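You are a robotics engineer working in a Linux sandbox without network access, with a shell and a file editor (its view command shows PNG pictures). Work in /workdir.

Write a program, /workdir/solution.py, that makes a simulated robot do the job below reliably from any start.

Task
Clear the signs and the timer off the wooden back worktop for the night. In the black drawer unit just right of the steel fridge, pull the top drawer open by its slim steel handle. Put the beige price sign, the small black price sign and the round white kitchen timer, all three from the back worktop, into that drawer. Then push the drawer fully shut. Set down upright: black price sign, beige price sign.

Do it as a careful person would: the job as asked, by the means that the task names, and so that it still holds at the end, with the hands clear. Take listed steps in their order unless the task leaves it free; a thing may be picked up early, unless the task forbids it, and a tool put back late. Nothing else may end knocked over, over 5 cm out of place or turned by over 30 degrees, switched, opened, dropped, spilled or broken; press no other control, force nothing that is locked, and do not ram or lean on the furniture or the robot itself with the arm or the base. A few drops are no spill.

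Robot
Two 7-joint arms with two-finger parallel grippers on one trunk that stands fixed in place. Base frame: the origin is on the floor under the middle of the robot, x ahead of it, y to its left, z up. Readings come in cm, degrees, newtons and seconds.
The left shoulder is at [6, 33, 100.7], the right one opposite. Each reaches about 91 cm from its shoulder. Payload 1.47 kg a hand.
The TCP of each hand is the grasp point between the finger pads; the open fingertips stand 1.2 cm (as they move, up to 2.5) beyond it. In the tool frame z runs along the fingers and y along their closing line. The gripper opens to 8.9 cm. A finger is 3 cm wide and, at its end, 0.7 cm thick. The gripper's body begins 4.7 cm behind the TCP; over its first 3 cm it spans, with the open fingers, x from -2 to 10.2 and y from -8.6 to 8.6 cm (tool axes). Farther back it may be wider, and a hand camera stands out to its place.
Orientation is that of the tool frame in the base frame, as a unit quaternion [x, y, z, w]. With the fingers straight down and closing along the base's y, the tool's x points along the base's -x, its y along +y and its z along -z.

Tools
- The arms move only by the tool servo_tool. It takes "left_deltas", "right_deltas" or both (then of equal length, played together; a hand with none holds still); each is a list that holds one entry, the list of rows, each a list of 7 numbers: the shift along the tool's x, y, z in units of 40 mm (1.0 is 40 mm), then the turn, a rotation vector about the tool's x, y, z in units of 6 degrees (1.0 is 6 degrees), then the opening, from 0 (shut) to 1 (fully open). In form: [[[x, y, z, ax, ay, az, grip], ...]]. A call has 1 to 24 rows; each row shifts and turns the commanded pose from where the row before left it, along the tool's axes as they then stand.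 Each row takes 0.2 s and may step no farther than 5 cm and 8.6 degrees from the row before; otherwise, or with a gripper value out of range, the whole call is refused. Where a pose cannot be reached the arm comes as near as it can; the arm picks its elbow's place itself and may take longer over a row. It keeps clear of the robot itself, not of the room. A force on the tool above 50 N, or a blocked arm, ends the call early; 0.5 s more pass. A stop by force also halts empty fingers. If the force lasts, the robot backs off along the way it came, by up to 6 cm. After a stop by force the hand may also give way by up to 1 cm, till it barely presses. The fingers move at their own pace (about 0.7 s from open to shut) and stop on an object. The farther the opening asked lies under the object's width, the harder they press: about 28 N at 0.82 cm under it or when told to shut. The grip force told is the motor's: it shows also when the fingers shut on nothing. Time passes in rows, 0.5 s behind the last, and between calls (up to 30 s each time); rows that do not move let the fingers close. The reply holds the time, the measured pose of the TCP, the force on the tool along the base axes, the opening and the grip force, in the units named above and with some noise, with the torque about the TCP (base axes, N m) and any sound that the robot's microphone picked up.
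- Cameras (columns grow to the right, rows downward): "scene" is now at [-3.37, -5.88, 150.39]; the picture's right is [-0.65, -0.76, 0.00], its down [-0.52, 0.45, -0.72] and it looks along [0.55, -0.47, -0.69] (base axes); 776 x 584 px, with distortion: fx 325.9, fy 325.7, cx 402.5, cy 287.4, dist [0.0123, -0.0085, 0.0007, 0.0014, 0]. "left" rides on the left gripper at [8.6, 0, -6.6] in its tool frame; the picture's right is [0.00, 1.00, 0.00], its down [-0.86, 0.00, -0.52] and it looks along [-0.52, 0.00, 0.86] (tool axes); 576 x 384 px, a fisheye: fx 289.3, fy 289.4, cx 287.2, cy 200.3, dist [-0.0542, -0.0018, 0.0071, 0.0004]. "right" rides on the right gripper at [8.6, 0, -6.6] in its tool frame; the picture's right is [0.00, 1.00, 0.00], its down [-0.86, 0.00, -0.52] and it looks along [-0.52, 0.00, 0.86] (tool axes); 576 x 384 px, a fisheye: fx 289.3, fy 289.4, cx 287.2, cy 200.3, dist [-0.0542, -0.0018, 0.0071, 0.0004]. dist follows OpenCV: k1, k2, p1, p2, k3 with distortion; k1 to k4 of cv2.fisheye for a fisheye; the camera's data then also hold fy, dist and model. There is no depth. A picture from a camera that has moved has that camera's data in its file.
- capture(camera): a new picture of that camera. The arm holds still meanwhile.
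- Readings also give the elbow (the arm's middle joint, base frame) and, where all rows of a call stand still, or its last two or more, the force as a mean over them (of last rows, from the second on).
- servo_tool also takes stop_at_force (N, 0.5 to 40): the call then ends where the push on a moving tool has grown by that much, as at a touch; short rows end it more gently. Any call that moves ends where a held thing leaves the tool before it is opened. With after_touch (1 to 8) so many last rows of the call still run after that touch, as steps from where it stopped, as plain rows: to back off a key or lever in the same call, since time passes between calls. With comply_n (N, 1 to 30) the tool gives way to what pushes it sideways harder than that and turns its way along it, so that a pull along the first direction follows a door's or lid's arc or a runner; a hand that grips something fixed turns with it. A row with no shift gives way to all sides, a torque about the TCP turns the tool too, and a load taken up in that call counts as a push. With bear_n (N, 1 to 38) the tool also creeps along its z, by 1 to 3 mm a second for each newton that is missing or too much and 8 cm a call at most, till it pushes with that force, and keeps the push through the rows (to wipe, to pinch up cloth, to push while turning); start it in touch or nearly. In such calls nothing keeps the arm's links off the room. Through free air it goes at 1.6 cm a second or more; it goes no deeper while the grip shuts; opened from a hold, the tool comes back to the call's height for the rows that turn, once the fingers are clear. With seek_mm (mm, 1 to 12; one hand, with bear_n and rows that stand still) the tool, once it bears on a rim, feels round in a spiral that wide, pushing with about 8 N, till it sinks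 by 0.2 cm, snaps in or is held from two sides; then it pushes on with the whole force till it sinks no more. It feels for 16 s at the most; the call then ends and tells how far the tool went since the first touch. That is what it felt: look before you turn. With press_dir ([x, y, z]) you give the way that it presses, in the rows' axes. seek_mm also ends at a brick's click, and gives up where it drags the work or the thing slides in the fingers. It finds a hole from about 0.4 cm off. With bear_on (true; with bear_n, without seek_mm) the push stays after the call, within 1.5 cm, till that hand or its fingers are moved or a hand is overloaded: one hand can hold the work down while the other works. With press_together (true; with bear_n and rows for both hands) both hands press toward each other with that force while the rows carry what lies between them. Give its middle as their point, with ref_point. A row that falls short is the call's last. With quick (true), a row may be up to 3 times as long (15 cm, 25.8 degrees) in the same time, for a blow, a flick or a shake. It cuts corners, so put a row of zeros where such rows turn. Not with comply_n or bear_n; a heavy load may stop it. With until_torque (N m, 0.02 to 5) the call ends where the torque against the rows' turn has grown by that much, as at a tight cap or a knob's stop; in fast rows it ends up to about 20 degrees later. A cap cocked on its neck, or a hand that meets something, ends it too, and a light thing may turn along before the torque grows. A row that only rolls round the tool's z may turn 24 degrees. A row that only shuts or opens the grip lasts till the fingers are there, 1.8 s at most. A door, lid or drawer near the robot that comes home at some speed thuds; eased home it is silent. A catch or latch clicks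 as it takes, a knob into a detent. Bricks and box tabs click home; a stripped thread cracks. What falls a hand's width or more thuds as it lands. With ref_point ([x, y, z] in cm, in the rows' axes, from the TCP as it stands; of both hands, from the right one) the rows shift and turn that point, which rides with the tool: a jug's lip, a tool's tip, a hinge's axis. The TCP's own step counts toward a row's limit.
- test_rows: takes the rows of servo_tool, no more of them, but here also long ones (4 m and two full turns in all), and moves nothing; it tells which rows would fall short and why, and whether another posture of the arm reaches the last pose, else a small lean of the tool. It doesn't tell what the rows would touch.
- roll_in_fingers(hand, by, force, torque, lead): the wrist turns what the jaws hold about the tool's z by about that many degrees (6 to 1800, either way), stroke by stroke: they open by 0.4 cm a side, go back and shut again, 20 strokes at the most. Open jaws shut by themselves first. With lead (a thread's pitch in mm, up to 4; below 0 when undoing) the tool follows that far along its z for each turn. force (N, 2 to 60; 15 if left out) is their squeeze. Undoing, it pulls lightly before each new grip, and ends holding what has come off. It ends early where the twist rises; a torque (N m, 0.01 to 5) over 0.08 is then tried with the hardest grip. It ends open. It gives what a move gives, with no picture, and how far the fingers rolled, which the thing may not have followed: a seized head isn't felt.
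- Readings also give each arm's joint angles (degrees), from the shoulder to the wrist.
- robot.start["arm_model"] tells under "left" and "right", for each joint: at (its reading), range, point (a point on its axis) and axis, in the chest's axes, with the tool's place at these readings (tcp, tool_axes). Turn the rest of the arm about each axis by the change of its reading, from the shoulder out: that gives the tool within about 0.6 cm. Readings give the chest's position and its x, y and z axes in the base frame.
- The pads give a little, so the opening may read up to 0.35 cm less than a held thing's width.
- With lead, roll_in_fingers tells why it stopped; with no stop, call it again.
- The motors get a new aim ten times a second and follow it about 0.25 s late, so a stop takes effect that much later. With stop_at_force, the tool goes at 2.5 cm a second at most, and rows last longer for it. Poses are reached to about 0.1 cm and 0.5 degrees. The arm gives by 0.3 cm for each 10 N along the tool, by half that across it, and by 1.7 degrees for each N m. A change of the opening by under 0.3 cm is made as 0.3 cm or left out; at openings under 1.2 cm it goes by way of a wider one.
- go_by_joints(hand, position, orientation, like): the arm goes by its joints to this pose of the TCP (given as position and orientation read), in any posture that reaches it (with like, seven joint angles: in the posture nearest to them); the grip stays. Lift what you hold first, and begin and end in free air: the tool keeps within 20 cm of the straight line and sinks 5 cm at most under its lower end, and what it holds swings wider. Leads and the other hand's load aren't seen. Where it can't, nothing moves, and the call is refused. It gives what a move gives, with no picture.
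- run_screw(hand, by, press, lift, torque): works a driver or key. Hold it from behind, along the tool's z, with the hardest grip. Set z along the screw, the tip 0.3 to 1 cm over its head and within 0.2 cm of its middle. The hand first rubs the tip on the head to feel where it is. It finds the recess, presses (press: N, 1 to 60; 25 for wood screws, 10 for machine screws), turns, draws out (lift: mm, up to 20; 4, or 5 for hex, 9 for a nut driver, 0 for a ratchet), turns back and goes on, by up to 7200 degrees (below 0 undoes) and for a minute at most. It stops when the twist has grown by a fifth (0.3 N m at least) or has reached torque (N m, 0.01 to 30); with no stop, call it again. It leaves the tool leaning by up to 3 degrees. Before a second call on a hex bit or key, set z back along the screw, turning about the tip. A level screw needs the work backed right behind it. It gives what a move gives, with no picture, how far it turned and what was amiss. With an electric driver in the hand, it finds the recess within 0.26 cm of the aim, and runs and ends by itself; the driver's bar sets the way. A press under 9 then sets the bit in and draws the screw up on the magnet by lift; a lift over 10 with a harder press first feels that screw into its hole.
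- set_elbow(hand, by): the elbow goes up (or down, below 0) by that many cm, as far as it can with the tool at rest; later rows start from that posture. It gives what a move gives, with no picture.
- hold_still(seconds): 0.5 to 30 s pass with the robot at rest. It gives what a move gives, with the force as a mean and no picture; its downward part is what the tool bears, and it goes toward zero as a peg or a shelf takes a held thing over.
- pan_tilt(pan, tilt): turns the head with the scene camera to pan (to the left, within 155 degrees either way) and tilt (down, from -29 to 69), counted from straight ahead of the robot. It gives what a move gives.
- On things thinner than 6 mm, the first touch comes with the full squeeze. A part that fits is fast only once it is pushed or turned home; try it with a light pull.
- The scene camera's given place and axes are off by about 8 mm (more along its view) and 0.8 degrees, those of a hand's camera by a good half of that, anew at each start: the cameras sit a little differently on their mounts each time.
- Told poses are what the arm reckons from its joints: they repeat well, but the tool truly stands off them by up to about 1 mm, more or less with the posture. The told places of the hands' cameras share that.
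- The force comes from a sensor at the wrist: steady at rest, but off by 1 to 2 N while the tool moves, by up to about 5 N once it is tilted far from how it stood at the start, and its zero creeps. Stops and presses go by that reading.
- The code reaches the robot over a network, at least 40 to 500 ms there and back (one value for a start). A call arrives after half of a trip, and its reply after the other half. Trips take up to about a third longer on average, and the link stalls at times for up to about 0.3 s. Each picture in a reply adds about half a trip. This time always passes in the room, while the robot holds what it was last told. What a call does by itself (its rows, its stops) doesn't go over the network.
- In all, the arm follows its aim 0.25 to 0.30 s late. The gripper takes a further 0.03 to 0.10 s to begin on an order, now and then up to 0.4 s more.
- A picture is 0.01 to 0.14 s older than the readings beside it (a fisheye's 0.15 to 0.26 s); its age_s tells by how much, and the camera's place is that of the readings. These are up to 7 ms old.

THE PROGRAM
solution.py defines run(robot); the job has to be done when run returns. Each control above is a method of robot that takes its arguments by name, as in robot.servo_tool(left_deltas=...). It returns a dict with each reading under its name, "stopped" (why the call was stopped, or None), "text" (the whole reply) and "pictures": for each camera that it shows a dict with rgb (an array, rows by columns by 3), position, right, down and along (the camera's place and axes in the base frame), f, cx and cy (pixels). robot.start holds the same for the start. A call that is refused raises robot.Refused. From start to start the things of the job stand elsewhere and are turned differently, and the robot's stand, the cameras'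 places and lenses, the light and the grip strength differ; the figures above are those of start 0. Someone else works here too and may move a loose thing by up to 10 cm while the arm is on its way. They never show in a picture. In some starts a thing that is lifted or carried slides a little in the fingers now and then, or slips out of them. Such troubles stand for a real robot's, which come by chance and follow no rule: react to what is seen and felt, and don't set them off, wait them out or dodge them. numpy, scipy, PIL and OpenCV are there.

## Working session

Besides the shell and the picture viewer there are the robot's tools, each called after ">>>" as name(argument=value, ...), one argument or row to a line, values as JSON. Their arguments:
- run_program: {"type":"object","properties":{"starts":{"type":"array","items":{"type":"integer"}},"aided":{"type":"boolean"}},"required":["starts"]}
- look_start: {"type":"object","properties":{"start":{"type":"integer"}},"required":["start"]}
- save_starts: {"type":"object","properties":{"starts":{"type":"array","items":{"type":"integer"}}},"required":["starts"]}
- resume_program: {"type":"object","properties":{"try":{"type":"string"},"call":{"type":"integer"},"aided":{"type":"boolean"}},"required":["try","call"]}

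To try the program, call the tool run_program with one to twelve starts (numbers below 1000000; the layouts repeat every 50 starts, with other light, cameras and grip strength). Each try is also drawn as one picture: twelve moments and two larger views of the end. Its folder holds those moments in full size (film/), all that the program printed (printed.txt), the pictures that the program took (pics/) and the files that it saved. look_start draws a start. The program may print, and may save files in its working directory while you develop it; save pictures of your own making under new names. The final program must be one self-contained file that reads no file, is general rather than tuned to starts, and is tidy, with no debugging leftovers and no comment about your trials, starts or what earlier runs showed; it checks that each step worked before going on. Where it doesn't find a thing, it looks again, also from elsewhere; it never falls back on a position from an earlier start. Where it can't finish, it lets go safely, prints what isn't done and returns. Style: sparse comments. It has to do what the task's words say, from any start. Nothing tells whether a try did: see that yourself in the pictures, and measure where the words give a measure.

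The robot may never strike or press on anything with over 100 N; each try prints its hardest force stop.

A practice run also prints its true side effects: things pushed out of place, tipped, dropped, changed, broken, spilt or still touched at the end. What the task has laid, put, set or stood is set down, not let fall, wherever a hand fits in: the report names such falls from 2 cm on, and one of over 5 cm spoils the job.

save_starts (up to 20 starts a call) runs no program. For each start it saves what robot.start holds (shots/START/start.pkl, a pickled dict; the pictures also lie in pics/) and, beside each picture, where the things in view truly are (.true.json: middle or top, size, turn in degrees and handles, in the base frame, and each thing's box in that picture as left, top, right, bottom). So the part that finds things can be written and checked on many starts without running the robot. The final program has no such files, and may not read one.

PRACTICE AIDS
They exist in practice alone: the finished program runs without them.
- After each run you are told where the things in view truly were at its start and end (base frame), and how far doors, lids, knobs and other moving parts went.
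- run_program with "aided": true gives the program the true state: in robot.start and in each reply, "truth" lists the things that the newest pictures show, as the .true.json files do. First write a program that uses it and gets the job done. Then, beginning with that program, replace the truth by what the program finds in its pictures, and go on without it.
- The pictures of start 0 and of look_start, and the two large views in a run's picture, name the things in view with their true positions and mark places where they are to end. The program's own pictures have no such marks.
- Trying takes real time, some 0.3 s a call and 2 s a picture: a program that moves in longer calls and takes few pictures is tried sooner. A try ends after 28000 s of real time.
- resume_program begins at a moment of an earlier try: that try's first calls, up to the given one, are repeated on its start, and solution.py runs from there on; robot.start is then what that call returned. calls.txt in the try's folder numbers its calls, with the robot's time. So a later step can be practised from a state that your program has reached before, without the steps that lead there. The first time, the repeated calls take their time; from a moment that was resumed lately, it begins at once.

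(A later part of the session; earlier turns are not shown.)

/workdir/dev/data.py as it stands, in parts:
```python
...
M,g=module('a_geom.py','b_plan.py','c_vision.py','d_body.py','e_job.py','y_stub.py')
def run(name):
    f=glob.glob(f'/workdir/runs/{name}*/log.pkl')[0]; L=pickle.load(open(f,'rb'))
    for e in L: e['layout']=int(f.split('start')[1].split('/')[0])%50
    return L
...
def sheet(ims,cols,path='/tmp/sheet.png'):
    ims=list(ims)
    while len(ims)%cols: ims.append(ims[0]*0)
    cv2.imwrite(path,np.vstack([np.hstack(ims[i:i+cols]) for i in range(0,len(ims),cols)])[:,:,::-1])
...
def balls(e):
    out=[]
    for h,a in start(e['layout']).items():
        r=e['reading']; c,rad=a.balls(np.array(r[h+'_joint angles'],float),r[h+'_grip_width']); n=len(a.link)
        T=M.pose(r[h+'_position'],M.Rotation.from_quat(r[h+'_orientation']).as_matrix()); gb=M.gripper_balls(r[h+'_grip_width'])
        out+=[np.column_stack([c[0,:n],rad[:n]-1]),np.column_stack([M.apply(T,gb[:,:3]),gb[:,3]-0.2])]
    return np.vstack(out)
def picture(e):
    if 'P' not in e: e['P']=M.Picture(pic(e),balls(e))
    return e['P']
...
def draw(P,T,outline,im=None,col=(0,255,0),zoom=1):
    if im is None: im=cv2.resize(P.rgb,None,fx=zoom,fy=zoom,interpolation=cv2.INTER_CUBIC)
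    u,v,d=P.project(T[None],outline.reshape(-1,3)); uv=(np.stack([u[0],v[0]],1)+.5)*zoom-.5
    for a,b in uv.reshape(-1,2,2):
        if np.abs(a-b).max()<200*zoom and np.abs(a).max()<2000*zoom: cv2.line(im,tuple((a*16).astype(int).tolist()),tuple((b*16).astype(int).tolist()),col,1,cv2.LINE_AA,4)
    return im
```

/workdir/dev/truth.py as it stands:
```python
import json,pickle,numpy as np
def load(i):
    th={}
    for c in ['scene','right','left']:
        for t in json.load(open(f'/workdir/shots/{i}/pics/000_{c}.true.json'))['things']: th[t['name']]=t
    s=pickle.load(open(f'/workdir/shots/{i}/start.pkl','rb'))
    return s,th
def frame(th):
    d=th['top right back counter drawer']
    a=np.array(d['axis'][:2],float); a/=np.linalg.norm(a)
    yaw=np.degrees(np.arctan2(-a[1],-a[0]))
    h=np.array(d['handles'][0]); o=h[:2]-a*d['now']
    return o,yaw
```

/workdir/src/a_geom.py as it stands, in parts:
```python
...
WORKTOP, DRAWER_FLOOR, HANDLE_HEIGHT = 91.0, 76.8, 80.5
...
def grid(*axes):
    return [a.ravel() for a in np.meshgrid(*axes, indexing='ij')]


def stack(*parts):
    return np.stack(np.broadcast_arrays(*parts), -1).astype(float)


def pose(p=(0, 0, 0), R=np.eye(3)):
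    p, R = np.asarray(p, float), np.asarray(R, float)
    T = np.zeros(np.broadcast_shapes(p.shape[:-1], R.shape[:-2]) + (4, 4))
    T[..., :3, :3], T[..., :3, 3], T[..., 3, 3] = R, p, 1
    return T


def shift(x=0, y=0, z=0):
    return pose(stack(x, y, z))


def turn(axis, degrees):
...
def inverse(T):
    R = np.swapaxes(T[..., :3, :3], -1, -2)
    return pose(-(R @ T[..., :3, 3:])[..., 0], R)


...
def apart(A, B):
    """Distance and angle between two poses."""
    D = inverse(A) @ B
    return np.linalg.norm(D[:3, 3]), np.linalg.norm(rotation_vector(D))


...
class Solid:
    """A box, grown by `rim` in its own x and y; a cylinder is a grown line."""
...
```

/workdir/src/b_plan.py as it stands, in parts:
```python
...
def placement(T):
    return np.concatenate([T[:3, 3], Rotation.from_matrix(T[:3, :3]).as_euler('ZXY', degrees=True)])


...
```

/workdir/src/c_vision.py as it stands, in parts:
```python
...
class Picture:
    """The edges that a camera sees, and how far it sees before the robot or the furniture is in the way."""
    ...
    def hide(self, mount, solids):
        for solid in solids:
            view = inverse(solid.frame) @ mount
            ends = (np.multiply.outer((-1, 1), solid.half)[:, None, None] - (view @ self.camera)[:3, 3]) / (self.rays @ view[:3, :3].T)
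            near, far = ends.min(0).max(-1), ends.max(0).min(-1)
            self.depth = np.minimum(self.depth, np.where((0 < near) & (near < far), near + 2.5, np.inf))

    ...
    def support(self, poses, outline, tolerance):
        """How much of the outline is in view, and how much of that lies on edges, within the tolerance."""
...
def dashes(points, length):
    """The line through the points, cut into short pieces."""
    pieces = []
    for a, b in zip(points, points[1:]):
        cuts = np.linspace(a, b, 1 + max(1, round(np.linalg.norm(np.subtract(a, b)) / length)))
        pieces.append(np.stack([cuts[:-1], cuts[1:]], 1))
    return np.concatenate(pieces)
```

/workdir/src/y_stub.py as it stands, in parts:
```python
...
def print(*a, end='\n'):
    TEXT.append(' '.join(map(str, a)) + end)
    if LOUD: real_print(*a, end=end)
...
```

View /tmp/sheet.png

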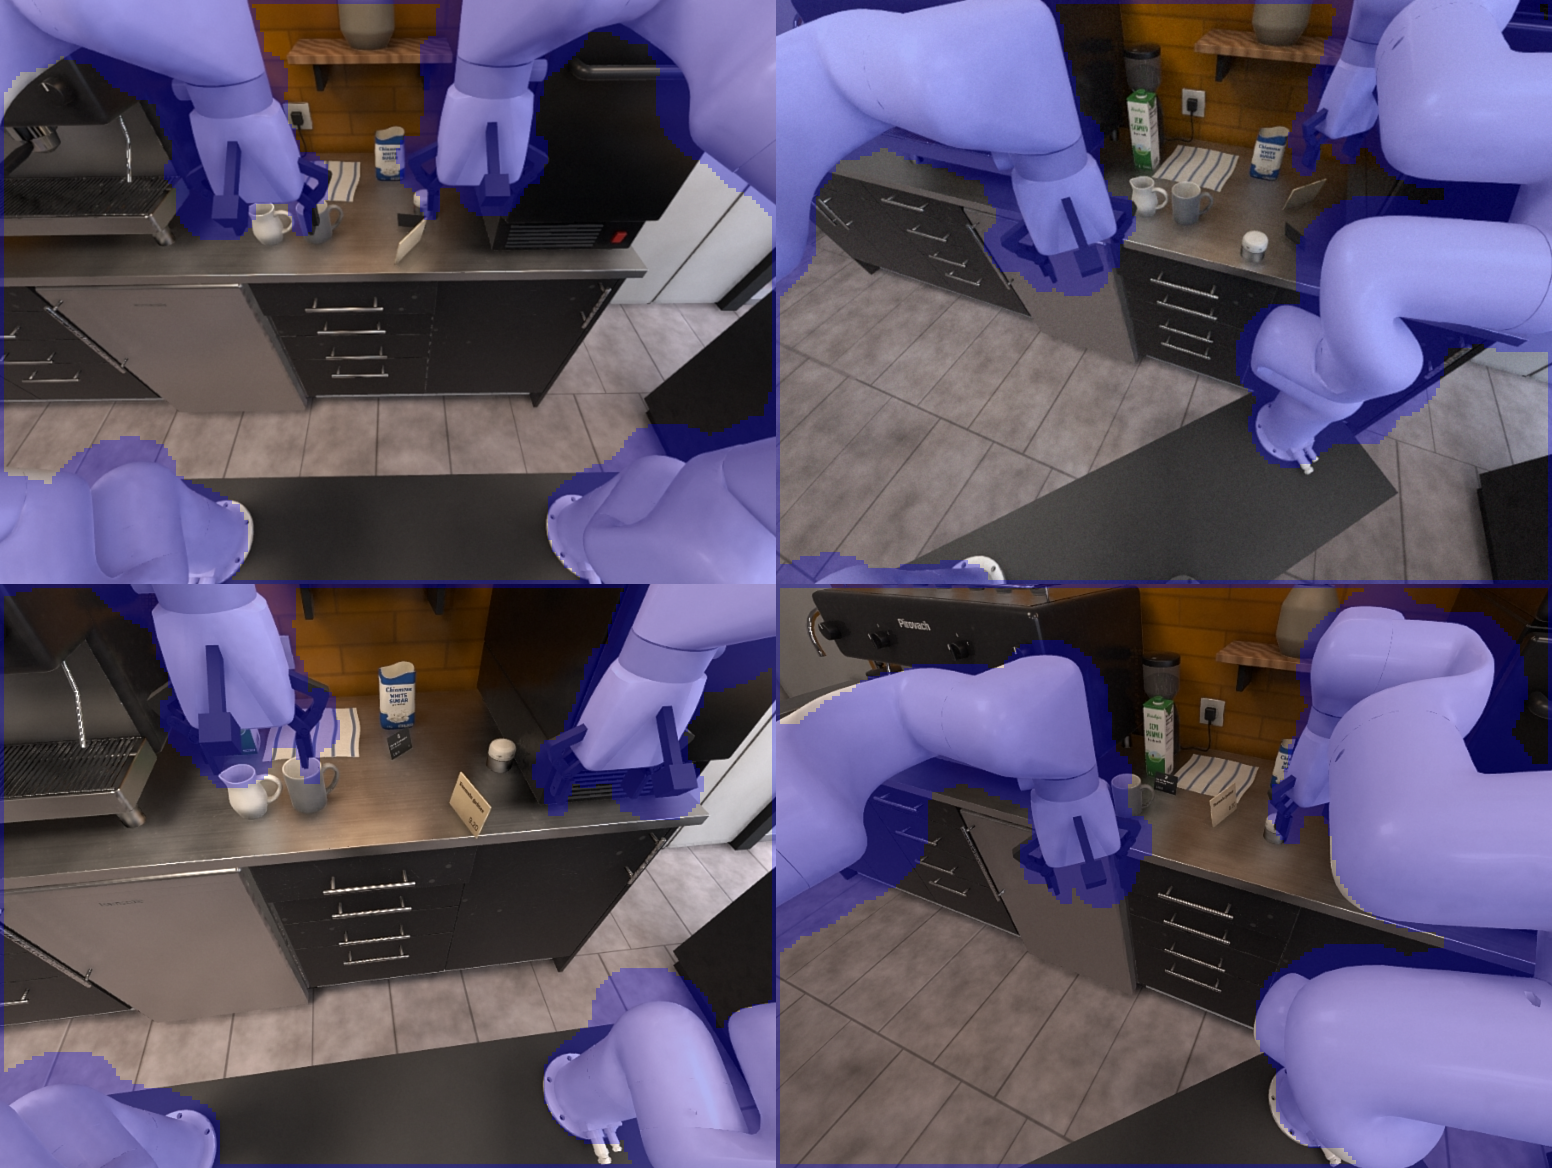

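```bash
cd /workdir; df -h /tmp | tail -1; cat > dev/lines.py <<'E'
from data import *
from scipy import ndimage
runs=sorted(glob.glob('/workdir/runs/022*'))+sorted(glob.glob('/workdir/runs/012*'))
def scan(axis,rng,a,b):
    A,B=M.grid(a,b); ends=np.zeros((2,3)); ends[:,axis]=rng; o=[i for i in range(3) if i!=axis]; P=np.zeros((len(A),3)); P[:,o[0]]=A; P[:,o[1]]=B
    return dict(axis=axis,rng=rng,a=a,b=b,poses=M.pose(P),line=M.dashes(ends,abs(rng[1]-rng[0])/5),num=np.zeros(len(A)),den=np.zeros(len(A)))
r=np.arange
S=[scan(1,(-7,7),r(-5,10,.2),r(0,93,.2)),scan(1,(30,70),r(-3,10,.2),r(0,100,.25)),scan(1,(-70,-42),r(-5,10,.2),r(0,110,.25)),scan(1,(-30,20),r(28,62,.2),r(89,95,.2)),
   scan(2,(25,80),r(-3,8,.2),r(-80,100,.25)),scan(2,(93,102),r(0,12,.2),r(-80,-30,.25)),scan(2,(105,125),r(-2,62,.3),r(-45,-30,.2)),scan(0,(12,50),r(-45,50,.25),r(88,105,.25)),scan(1,(45,70),r(0,20,.2),r(92,110,.2))]
for f in runs[int(sys.argv[1])::2]:
    for e in run(f.split('/')[-1]):
        if e['label'] in('start','survey') and e['cam']!='scene':
            P=picture(e); del e['P']; P.hide(e['mount'],[M.Solid(M.WORKTOP_SLAB)])
            for s in S:
                seen,m=P.support(M.inverse(e['mount'])@s['poses'],s['line'],0.3); seen=np.minimum(seen,10); s['num']+=(seen*m).sum(1); s['den']+=seen.sum(1)
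pickle.dump(S,open(f'/tmp/lines{sys.argv[1]}.pkl','wb'))
E
export OMP_NUM_THREADS=1 OPENBLAS_NUM_THREADS=1; time (python3 dev/lines.py 0 & python3 dev/lines.py 1; wait)
cat > dev/t6.py <<'E'
import pickle,numpy as np
from scipy import ndimage
A,B=[pickle.load(open(f'/tmp/lines{i}.pkl','rb')) for i in (0,1)]
for s,t in zip(A,B):
    m=((s['num']+t['num'])/(s['den']+t['den']+300)).reshape(len(s['a']),-1); den=(s['den']+t['den']).reshape(m.shape)
    pk=np.argwhere((m==ndimage.maximum_filter(m,7))&(m>0.27)); pk=sorted(pk,key=lambda p:-m[tuple(p)])[:16]
    print('xyz'[s['axis']],s['rng'],' '.join('(%.1f,%.1f)%.2f'%(s['a'][i],s['b'][j],m[i,j]) for i,j in pk))
E
python3 dev/t6.py
```

```text
/dev/vda        252G  2.7G   79G   4% /
y (-7, 7) (-3.0,80.2)0.86 (-0.4,66.6)0.80 (-0.4,51.6)0.77 (-0.4,91.2)0.77 (-0.8,53.0)0.77 (1.0,50.2)0.76 (0.2,38.0)0.75 (1.6,36.4)0.74 (1.6,35.2)0.74 (-0.2,40.0)0.73 (0.0,87.8)0.72 (-3.0,70.2)0.70 (-3.0,76.6)0.68 (-2.4,91.4)0.67 (-3.2,73.0)0.67 (-0.8,78.0)0.67
y (30, 70) (2.2,84.2)0.65 (0.4,86.8)0.65 (-0.2,91.0)0.65 (1.6,86.2)0.62 (-1.2,88.5)0.60 (7.8,82.0)0.58 (2.2,3.5)0.55 (5.8,81.8)0.55 (1.6,6.5)0.54 (8.8,83.5)0.43 (-2.2,86.2)0.41 (6.2,84.8)0.41 (7.0,84.2)0.41 (-1.6,97.8)0.40 (5.0,85.0)0.40 (3.8,85.5)0.39
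y (-70, -42) (-0.4,91.5)0.65 (-0.2,88.0)0.64 (3.8,16.0)0.58 (1.6,103.8)0.54 (2.0,102.2)0.53 (4.8,94.2)0.49 (4.4,95.2)0.48 (-0.2,80.5)0.39 (5.0,0.2)0.36 (-0.2,99.8)0.34 (-0.4,97.0)0.33 (-0.4,73.2)0.32 (-0.2,75.8)0.31 (6.4,101.0)0.30 (7.8,4.5)0.30 (8.2,3.0)0.30
y (-30, 20) (61.4,91.4)0.52 (60.6,91.8)0.52 (58.2,89.4)0.43 (33.2,89.0)0.37 (54.4,91.8)0.36 (31.8,90.6)0.35 (49.8,94.6)0.28
z (25, 80) (4.4,-75.8)0.61 (3.8,-24.2)0.57 (-1.4,72.8)0.56 (2.0,82.2)0.55 (-0.8,74.8)0.55 (2.4,27.2)0.55 (1.2,79.0)0.54 (1.6,80.5)0.54 (2.8,87.0)0.49 (0.4,22.2)0.48 (3.2,88.2)0.47 (4.4,25.2)0.46 (-1.6,98.5)0.44 (-0.4,85.0)0.43 (-1.6,97.5)0.43 (1.8,88.8)0.43
z (93, 102) (4.8,-37.8)0.64 (5.2,-41.0)0.56 (2.2,-65.8)0.39 (2.2,-67.5)0.38 (3.0,-69.0)0.37 (1.2,-77.5)0.36 (1.6,-78.5)0.36 (2.8,-59.8)0.36 (2.2,-79.5)0.35 (2.2,-70.2)0.35 (1.0,-80.0)0.35 (3.0,-63.8)0.34 (6.2,-46.0)0.33 (6.8,-50.2)0.33 (0.0,-33.0)0.32 (2.2,-61.5)0.32
z (105, 125) (4.6,-38.0)0.76 (1.3,-37.8)0.53 (58.0,-37.4)0.48 (1.0,-33.4)0.46 (1.6,-34.4)0.46 (4.0,-33.8)0.45 (5.2,-41.4)0.44 (3.7,-32.2)0.41 (3.4,-30.6)0.39
x (12, 50) (43.8,98.0)0.58 (-37.8,93.2)0.54 (-0.2,91.8)0.46 (20.2,92.2)0.45 (10.2,91.8)0.43 (15.5,92.0)0.43 (22.8,91.5)0.42 (5.5,91.5)0.42 (-38.5,104.8)0.40 (44.5,102.8)0.39 (43.5,103.0)0.38 (-39.2,88.0)0.38 (49.5,88.2)0.36 (10.5,99.2)0.35 (-7.5,103.5)0.35 (49.2,95.5)0.35
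y (45, 70) (7.0,103.8)0.64 (7.2,98.2)0.62 (0.0,92.0)0.56 (4.0,106.2)0.40 (0.4,108.2)0.36 (0.0,103.6)0.36 (10.6,95.6)0.31 (5.6,108.6)0.29 (10.2,98.0)0.29 (13.4,94.4)0.29 (12.0,95.0)0.29 (9.6,98.8)0.28
real	1m0.645s
user	1m52.430s
sys	0m2.412s
```

```bash
cd /workdir; cat >> src/c_vision.py <<'E'


def handle_outline(out, height):
    bar = [[(-out + 0.4 * side, y, height + 0.4 * side) for y in (-10, 10)] for side in (-1, 1)]
    posts = [[(x - out, y, height) for x in (1, 4)] for y in (-8.5, -7.5, 7.5, 8.5)]
    return np.concatenate([dashes(line, 2) for line in bar + posts])


def counter_outline():
    lines = [[(0, -76.5, z), (0, 90, z)] for z in (88, WORKTOP)]
    lines += [[(4, y, 16), (4, y, 85)] for y in (-75.8, -24.2, 24.4)]
    lines += [[(2, 84, 5), (2, 84, 84), (2, 27, 84), (2, 27, 4), (2, 84, 4)], [(4, -75, 15), (4, 24, 15)],
              [(4.7, -37.9, 135), (4.7, -37.9, 93), (58, -37.9, 93), (58, -37.6, 135)], [(1.3, -37.8, 103), (1.3, -37.8, 135)],
              [(7, 90, 98.2), (7, 43.8, 98.2), (30, 43.8, 98.2)], [(61, -37, WORKTOP), (61, 22, WORKTOP)]]
    handles = [handle_outline(0, HANDLE_HEIGHT - 14.6 * k) for k in (1, 2, 3)]
    return np.concatenate([dashes(line, 4) for line in lines] + handles)
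E
cat > dev/t5.py <<'E'
from data import *
ims=[]
for n,i in (('022_start53',4),('022_start57',4),('022_start57',0),('022_start60',9)):
    e=run(n)[i]; P=picture(e); O=np.concatenate([M.counter_outline(),M.handle_outline(3,80.5)]); z=1.5 if e['cam']!='scene' else 864/776
    ims.append(draw(P,M.inverse(e['mount']),O,zoom=z)[:576,:864])
sheet(ims,2)
E
python3 dev/t5.py
```

```text
(no output)
```

View /tmp/sheet.png

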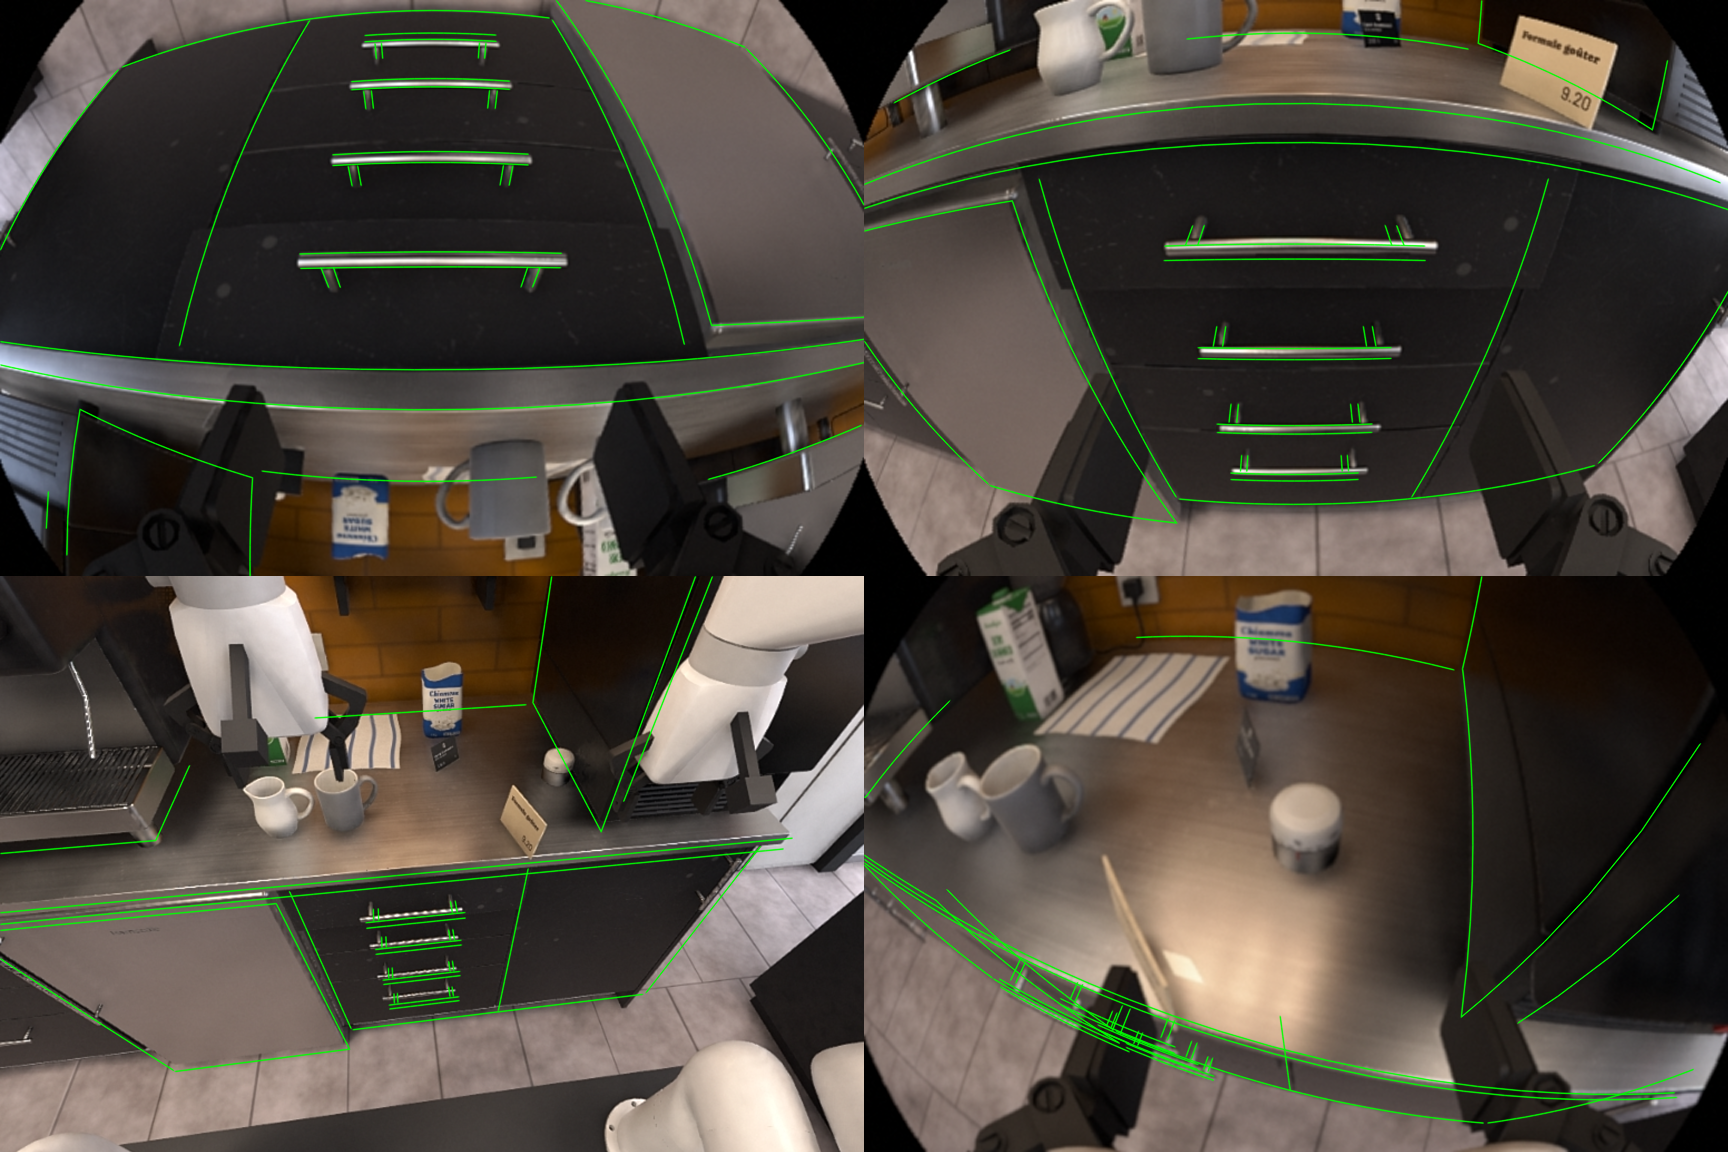

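```bash
cd /workdir; cat >> src/c_vision.py <<'E'


def level(rows, z=0):
    """Poses from rows of x, y and yaw."""
    rows = np.asarray(rows, float)
    return shift(rows[..., 0], rows[..., 1], z) @ turn('z', rows[..., 2])


def evidence(pictures, poses, outline, tolerance, chance=0.35):
    """Pixels of the outline that lie on edges, beyond what chance gives."""
    total = np.zeros(len(poses))
    for part in np.array_split(np.arange(len(poses)), 1 + len(poses) * len(outline) // 50000):
        for picture in pictures:
            seen, match = picture.support(poses[part], outline, tolerance)
            total[part] += (seen * (match - chance)).sum(1)
    return total


def search(score, rows, step, tolerance, finest, count=160):
    """The best of the rows after climbing from the good ones in ever finer steps, and its score."""
    step = np.array(step, float)
    moves = stack(*grid(*[(0, -1, 1) if s else (0,) for s in step]))
    values = score(rows, tolerance)
    for _ in range(8):
        order = np.argsort(-values)
        unlike = np.unique(np.round(rows[order] / np.where(step, 1.5 * step, 1)), axis=0, return_index=True)[1]
        rows = rows[order[np.sort(unlike)[:count]]]
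        step, tolerance, count = 0.6 * step, max(0.7 * tolerance, finest), max(count // 2, 3)
        trials = rows[:, None] + moves * step
        values = score(trials.reshape(-1, len(step)), tolerance).reshape(len(rows), -1)
        rows, values = trials[np.arange(len(rows)), values.argmax(1)], values.max(1)
    return rows[values.argmax()], values.max()
E
cat > dev/tc.py <<'E'
from data import *
from truth import load,frame
O=M.counter_outline()
for i in map(int,sys.argv[1:]):
    st,th=load(i); o,yaw=frame(th); true=M.inverse(M.pose((*o,0))@M.turn('z',yaw)); tr=M.placement(true)[[0,1,3]]
    e=dict(layout=i,reading=st); B=balls(e); Ps={c:M.Picture(d,B) for c,d in st['pictures'].items()}
    t=time.time(); out=[]
    for sel in (['scene'],['scene','left','right']):
        P=[Ps[c] for c in sel]
        def score(rows,tol): return M.evidence(P,M.inverse(M.level(rows)),O[::3] if tol>2 else O,tol,0.5)
        rows=M.stack(*M.grid(np.arange(-80,-30,5),np.arange(-50,61,5),np.arange(-66,67,3)))
        row,v=M.search(score,rows,(5,5,3),3.0,1.0)
        sm=[p.support(M.inverse(M.level(row))[None],O,1.0) for p in P]
        out.append('%s v %.0f frac %s'%((row-tr).round(1),v,['%.2f'%((s*m).sum()/s.sum()) for s,m in sm]))
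    print(i,tr.round(),*out,round(time.time()-t,1),flush=True)
E
export OMP_NUM_THREADS=1 OPENBLAS_NUM_THREADS=1; (python3 dev/tc.py $(seq 0 14) >/tmp/o1.txt & python3 dev/tc.py $(seq 15 29) > /tmp/o2.txt; wait); cat /tmp/o1.txt /tmp/o2.txt | tr -d "'"
```

```text
0 [-57. -19.  45.] [ 0.4 -0.9 -0.7] v 1124 frac [0.91] [ 0.2 -0.7 -0.4] v 3304 frac [0.89, 0.90, 0.92] 0.7
1 [-47.  -4.  -0.] [ 1.  -1.   0.6] v 1688 frac [0.94] [ 0.   0.1 -0.1] v 3715 frac [0.84, 0.86, 0.90] 0.5
2 [-62.  -9.  -0.] [ 3.2  2.2 -2.5] v 1254 frac [0.83] [ 0.7 -0.4 -0.1] v 2747 frac [0.58, 0.92, 0.93] 0.5
3 [-57. -14.  -0.] [ 2.1 -1.1  0.7] v 1476 frac [0.93] [ 0.2 -0.2 -0.1] v 3174 frac [0.72, 0.91, 0.89] 0.5
4 [-52. -14.  -0.] [-1.2 -1.3 -0.6] v 1574 frac [0.94] [-0.5 -0.3 -0.1] v 3511 frac [0.81, 0.90, 0.85] 0.6
5 [-57. -19.  -0.] [ 0.6 -3.7  0.9] v 1680 frac [0.94] [ 0.3 -1.6  0.7] v 3768 frac [0.87, 0.87, 0.95] 0.6
6 [-62. -19.  -0.] [ 1.7 -1.7  0.4] v 1215 frac [0.91] [ 1.5 -0.8  0.2] v 3556 frac [0.90, 0.89, 0.94] 0.6
7 [-52.   1.  -0.] [ 0.6 -1.3 -0. ] v 1517 frac [0.93] [ 0.5 -1.   0. ] v 3957 frac [0.92, 0.89, 0.90] 0.6
8 [-52.  -9.  -0.] [ 1.5  2.7 -1.2] v 1449 frac [0.92] [0.4 0.9 0. ] v 3427 frac [0.76, 0.92, 0.91] 0.5
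9 [-62. -14.  45.] [ 1.4 -1.8  0.4] v 870 frac [0.93] [ 0.4  0.1 -0.4] v 2780 frac [0.86, 0.90, 0.91] 0.6
10 [-57. -14.  -0.] [ 1.  -3.   0.7] v 1414 frac [0.91] [ 0.3 -0.6 -0.1] v 3487 frac [0.81, 0.88, 0.92] 0.5
11 [-57. -14.  -0.] [-0.6 -1.4  0.1] v 1677 frac [0.93] [-0.1 -0.9  0. ] v 4245 frac [0.90, 0.92, 0.94] 0.6
12 [-57.  -9.  -0.] [0.7 1.4 0.6] v 1695 frac [0.93] [0.4 0.4 0.4] v 4052 frac [0.92, 0.86, 0.96] 0.6
13 [-62. -19.  -0.] [-0.7  0.6 -0.2] v 1390 frac [0.92] [ 0.4  0.6 -0. ] v 3409 frac [0.84, 0.88, 0.93] 0.6
14 [-57.  -9.  -0.] [-2.3  0.1 -0.3] v 1488 frac [0.91] [-0.6 -0.5  0.5] v 2881 frac [0.71, 0.85, 0.89] 0.5
15 [-62. -19.  -0.] [-1.2 -1.5  0.5] v 1283 frac [0.94] [ 0.7  0.5 -0.2] v 2710 frac [0.60, 0.92, 0.91] 0.5
16 [-57. -14.  -0.] [-0.5 -0.3 -0.4] v 1518 frac [0.93] [-0.2  0.1 -0.1] v 3891 frac [0.91, 0.90, 0.90] 0.6
17 [-47.  36. -45.] [-0.  -0.  -0.2] v 1273 frac [0.95] [-0.  -0.5  0.1] v 3182 frac [0.94, 0.88, 0.89] 0.6
18 [-57.  16.  -0.] [ 1.8 -0.3  0.4] v 1327 frac [0.85] [0.9 0.2 0.1] v 3180 frac [0.77, 0.84, 0.89] 0.6
19 [-57. -19.  45.] [-2.3  2.6 -1.5] v 810 frac [0.87] [-0.5  2.2 -0.2] v 1556 frac [0.74, 0.90, 0.50] 0.7
20 [-57. -14.  -0.] [-2.  -2.6  1.2] v 1594 frac [0.92] [-0.7 -0.8  0.3] v 3211 frac [0.73, 0.85, 0.95] 0.7
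21 [-52.  -9.  -0.] [ 0.2  1.2 -0.6] v 1473 frac [0.91] [ 0.5  0.2 -0.4] v 3948 frac [0.90, 0.89, 0.94] 0.6
22 [-52. -19.  45.] [ 2.  -1.6  1.2] v 1255 frac [0.91] [ 1.3 -0.9  0.8] v 3186 frac [0.88, 0.91, 0.80] 0.7
23 [-42.   1.  -0.] [ 0.2  2.1 -0.8] v 1469 frac [0.92] [1.  0.1 0.1] v 3569 frac [0.84, 0.88, 0.87] 0.5
24 [-57.  -9.  -0.] [ 2.5  0.8 -0.5] v 1271 frac [0.86] [ 0.3 -0.  -0.1] v 2901 frac [0.63, 0.89, 0.93] 0.6
25 [-57.  -9.  -0.] [ 0.2 -0.5  0.6] v 1273 frac [0.93] [-0.   0.3  0.1] v 3596 frac [0.93, 0.93, 0.90] 0.7
26 [-52. -14.  -0.] [0.2 1.2 0.2] v 1563 frac [0.92] [-0.   0.3  0.2] v 4141 frac [0.90, 0.93, 0.91] 0.6
27 [-52.  -9.  -0.] [-2.3  0.4 -0.4] v 1524 frac [0.88] [ 0.1 -0.9  0.7] v 2975 frac [0.63, 0.91, 0.88] 0.6
28 [-57. -14.  45.] [ 1.4  0.7 -0.2] v 983 frac [0.93] [ 0.4  1.3 -0.6] v 2752 frac [0.88, 0.91, 0.80] 0.7
29 [-52.  -9.  -0.] [ 0.4 -0.5  0. ] v 1930 frac [0.94] [ 0.2  0.  -0.1] v 4377 frac [0.93, 0.90, 0.89] 0.5
```

```bash
cd /workdir; cat > dev/t5.py <<'E'
from data import *
from truth import load
ims=[]
w=4.44
def fingers():
    L=[[(-1.5,w,-3),(-1.5,w,1.2),(1.5,w,1.2),(1.5,w+.7,1.2),(1.5,w+1.4,-3)],[(1.5,w,1.2),(1.5,w,-3)]]
    O=np.concatenate([M.dashes(l,.5) for l in L]); return np.concatenate([O,O*(1,-1,1)])
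for i,h in ((17,'right'),(13,'left')):
    st,th=load(i); P=M.Picture(st['pictures'][h],np.zeros((0,4))); T=M.pose(st[h+'_position'],M.Rotation.from_quat(st[h+'_orientation']).as_matrix())
    print(M.apart(T@M.HAND_CAMERA,P.camera),(M.inverse(T)@P.camera)[:3,3])
    P.rgb=(255*(P.rgb/255)**.5).astype(np.uint8)
    ims.append(draw(P,T,fingers(),zoom=3)[660:,150:1600])
sheet(ims,1)
E
python3 dev/t5.py
```

```text
(np.float64(0.033166247903551424), np.float64(0.055533441242115684)) [ 8.6  0.  -6.6]
(np.float64(0.08225715186997727), np.float64(0.024640139714104302)) [ 8.7 -0.  -6.6]
```

View /tmp/sheet.png

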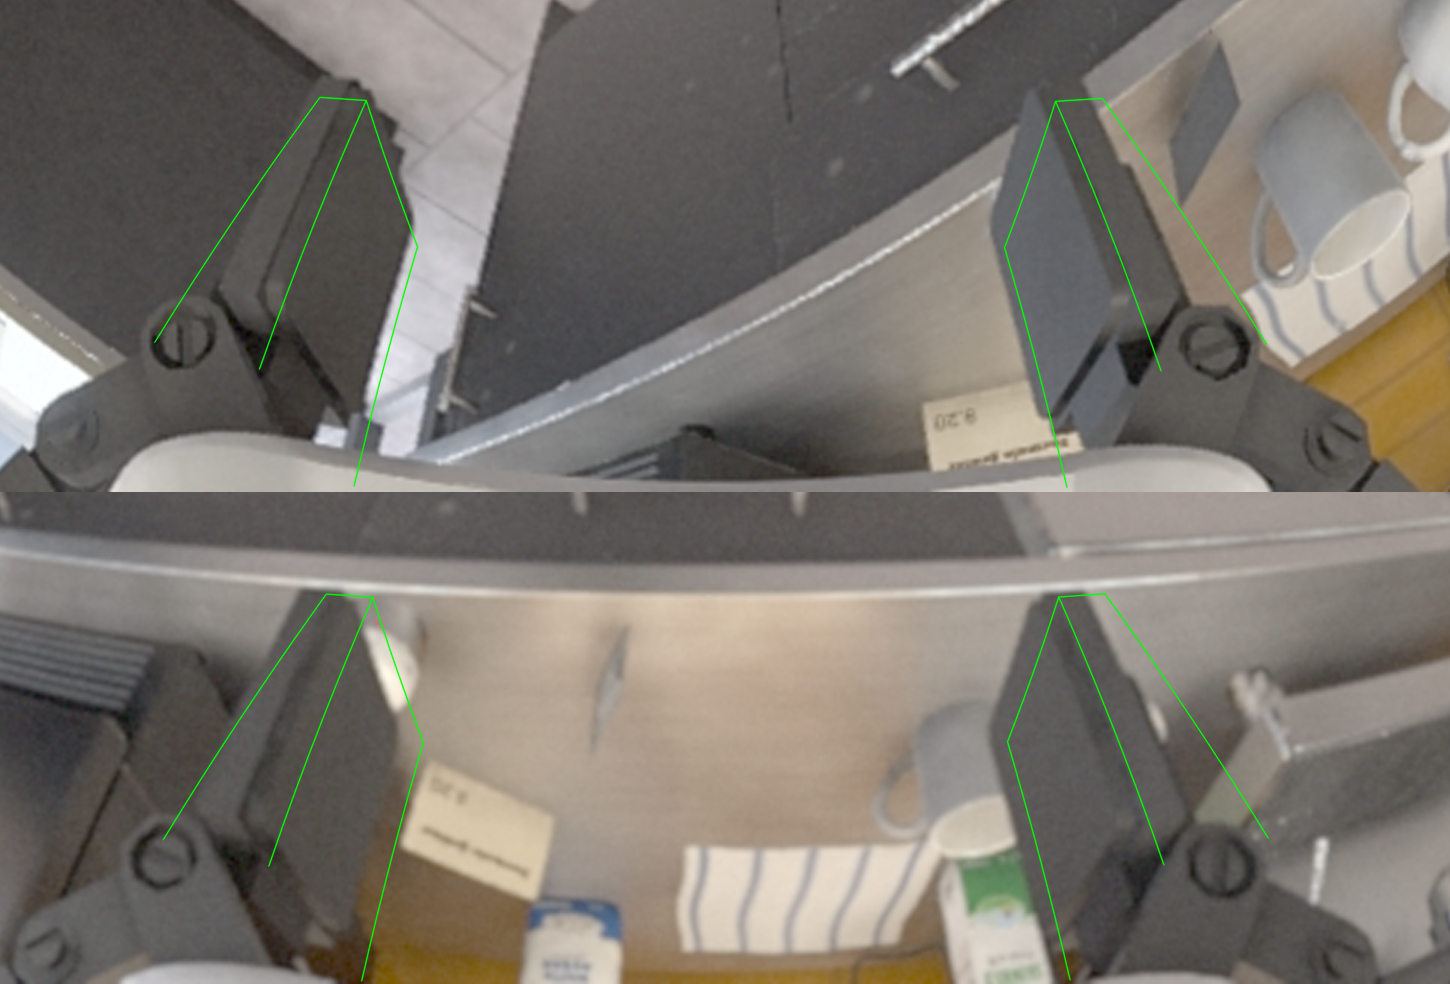

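```bash
cd /workdir; cat > dev/fing.py <<'E'
from data import *
from truth import load
cams=[]
for i in range(30):
    st,th=load(i)
    for h in M.HANDS:
        P=M.Picture(st['pictures'][h],np.zeros((0,4))); P.offsets=P.offsets.copy(); P.rays=None
        cams.append((P,M.pose(st[h+'_position'],M.Rotation.from_quat(st[h+'_orientation']).as_matrix())))
w=4.44
def model(p):
    L=[[(p[0],w,-1.9),(p[1],w,p[2]),(p[3],w,p[4]),(1.5,p[5],p[4]),(1.5,p[6],-1.7)]]
    a=np.radians(np.arange(0,361,45)); L.append(M.stack(1.5,p[7]+p[9]*np.cos(a),p[8]+p[9]*np.sin(a)))
    a=np.radians(np.arange(30,181,37.5)); L.append(M.stack(1.5,p[7]+p[10]*np.cos(a),p[8]+p[10]*np.sin(a)))
    O=np.concatenate([M.dashes(l,.4) for l in L]); return np.concatenate([O,O*(1,-1,1)])
p=np.array([-1.5,-1.5,1.2,1.5,1.2,5.0,5.45,5.5,-3.0,.3,.42])
def fit(P,T,O):
    rows=M.stack(*M.grid(*[np.arange(-.9,1,.3)]*3))
    return M.search(lambda r,t:M.evidence([P],T@M.pose(r),O,t),rows,(.3,.3,.3),.15,.02,40)
def total(p,D,t):
    O=model(p); v=0
    for (P,T),d in zip(cams,D):
        s,m=P.support((T@M.pose(d))[None],O,t); v+=(s*m).sum()/s.sum()
    return v/len(cams)
for it in range(4):
    O=model(p); D=np.array([fit(P,T,O)[0] for P,T in cams]); print('mean',D.mean(0),'sd',D.std(0)); D-=np.median(D,0)
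    for st,t in ((.2,.12),(.1,.07),(.04,.04),(.02,.02)):
        for k in list(range(len(p)))*2:
            c=[p+np.eye(len(p))[k]*st*j for j in (0,-1,1)]; p=c[int(np.argmax([total(x,D,t) for x in c]))]
    print(p,total(p,D,.02))
O=model(p); print(np.sort([(lambda s,m:(s*m).sum()/s.sum())(*P.support((T@M.pose(fit(P,T,O)[0]))[None],O,.02)) for P,T in cams]))
ims=[]
for k in (35,26):
    P,T=cams[k]; P.rgb=(255*(P.rgb/255)**.5).astype(np.uint8); ims.append(draw(P,T@M.pose(fit(P,T,O)[0]),O,zoom=2)[440:,100:1066])
sheet(ims,1)
E
time python3 dev/fing.py
```

```text
mean [ 0.  -0.  -0.1] sd [0.4 0.3 0.5]
[-1.5 -1.4  1.2  1.4  1.2  5.1  5.3  5.4 -3.3  0.5  0.5] 0.75906277
mean [ 0.1 -0.  -0.1] sd [0.4 0.2 0.5]
[-1.4 -1.4  1.2  1.5  1.2  5.2  5.3  5.5 -3.3  0.5  0.5] 0.810868
mean [ 0. -0. -0.] sd [0.4 0.3 0.5]
[-1.4 -1.4  1.2  1.5  1.2  5.2  5.3  5.5 -3.3  0.5  0.5] 0.8164252
mean [ 0. -0. -0.] sd [0.4 0.3 0.5]
[-1.4 -1.4  1.2  1.5  1.2  5.2  5.3  5.5 -3.3  0.5  0.5] 0.82421714
[0.6 0.7 0.7 0.7 0.8 0.8 0.8 0.8 0.8 0.8 0.8 0.8 0.8 0.8 0.8 0.8 0.8 0.8 0.8 0.8 0.8 0.8 0.8 0.8 0.8 0.8 0.9 0.9 0.9 0.9 0.9 0.9 0.9 0.9 0.9 0.9 0.9 0.9 0.9 0.9 0.9 0.9 0.9 0.9 0.9 0.9 0.9 0.9 0.9 0.9 0.9 0.9 0.9 0.9
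 0.9 0.9 0.9 0.9 0.9 0.9]
real	0m47.012s
user	0m47.575s
sys	0m1.338s
```

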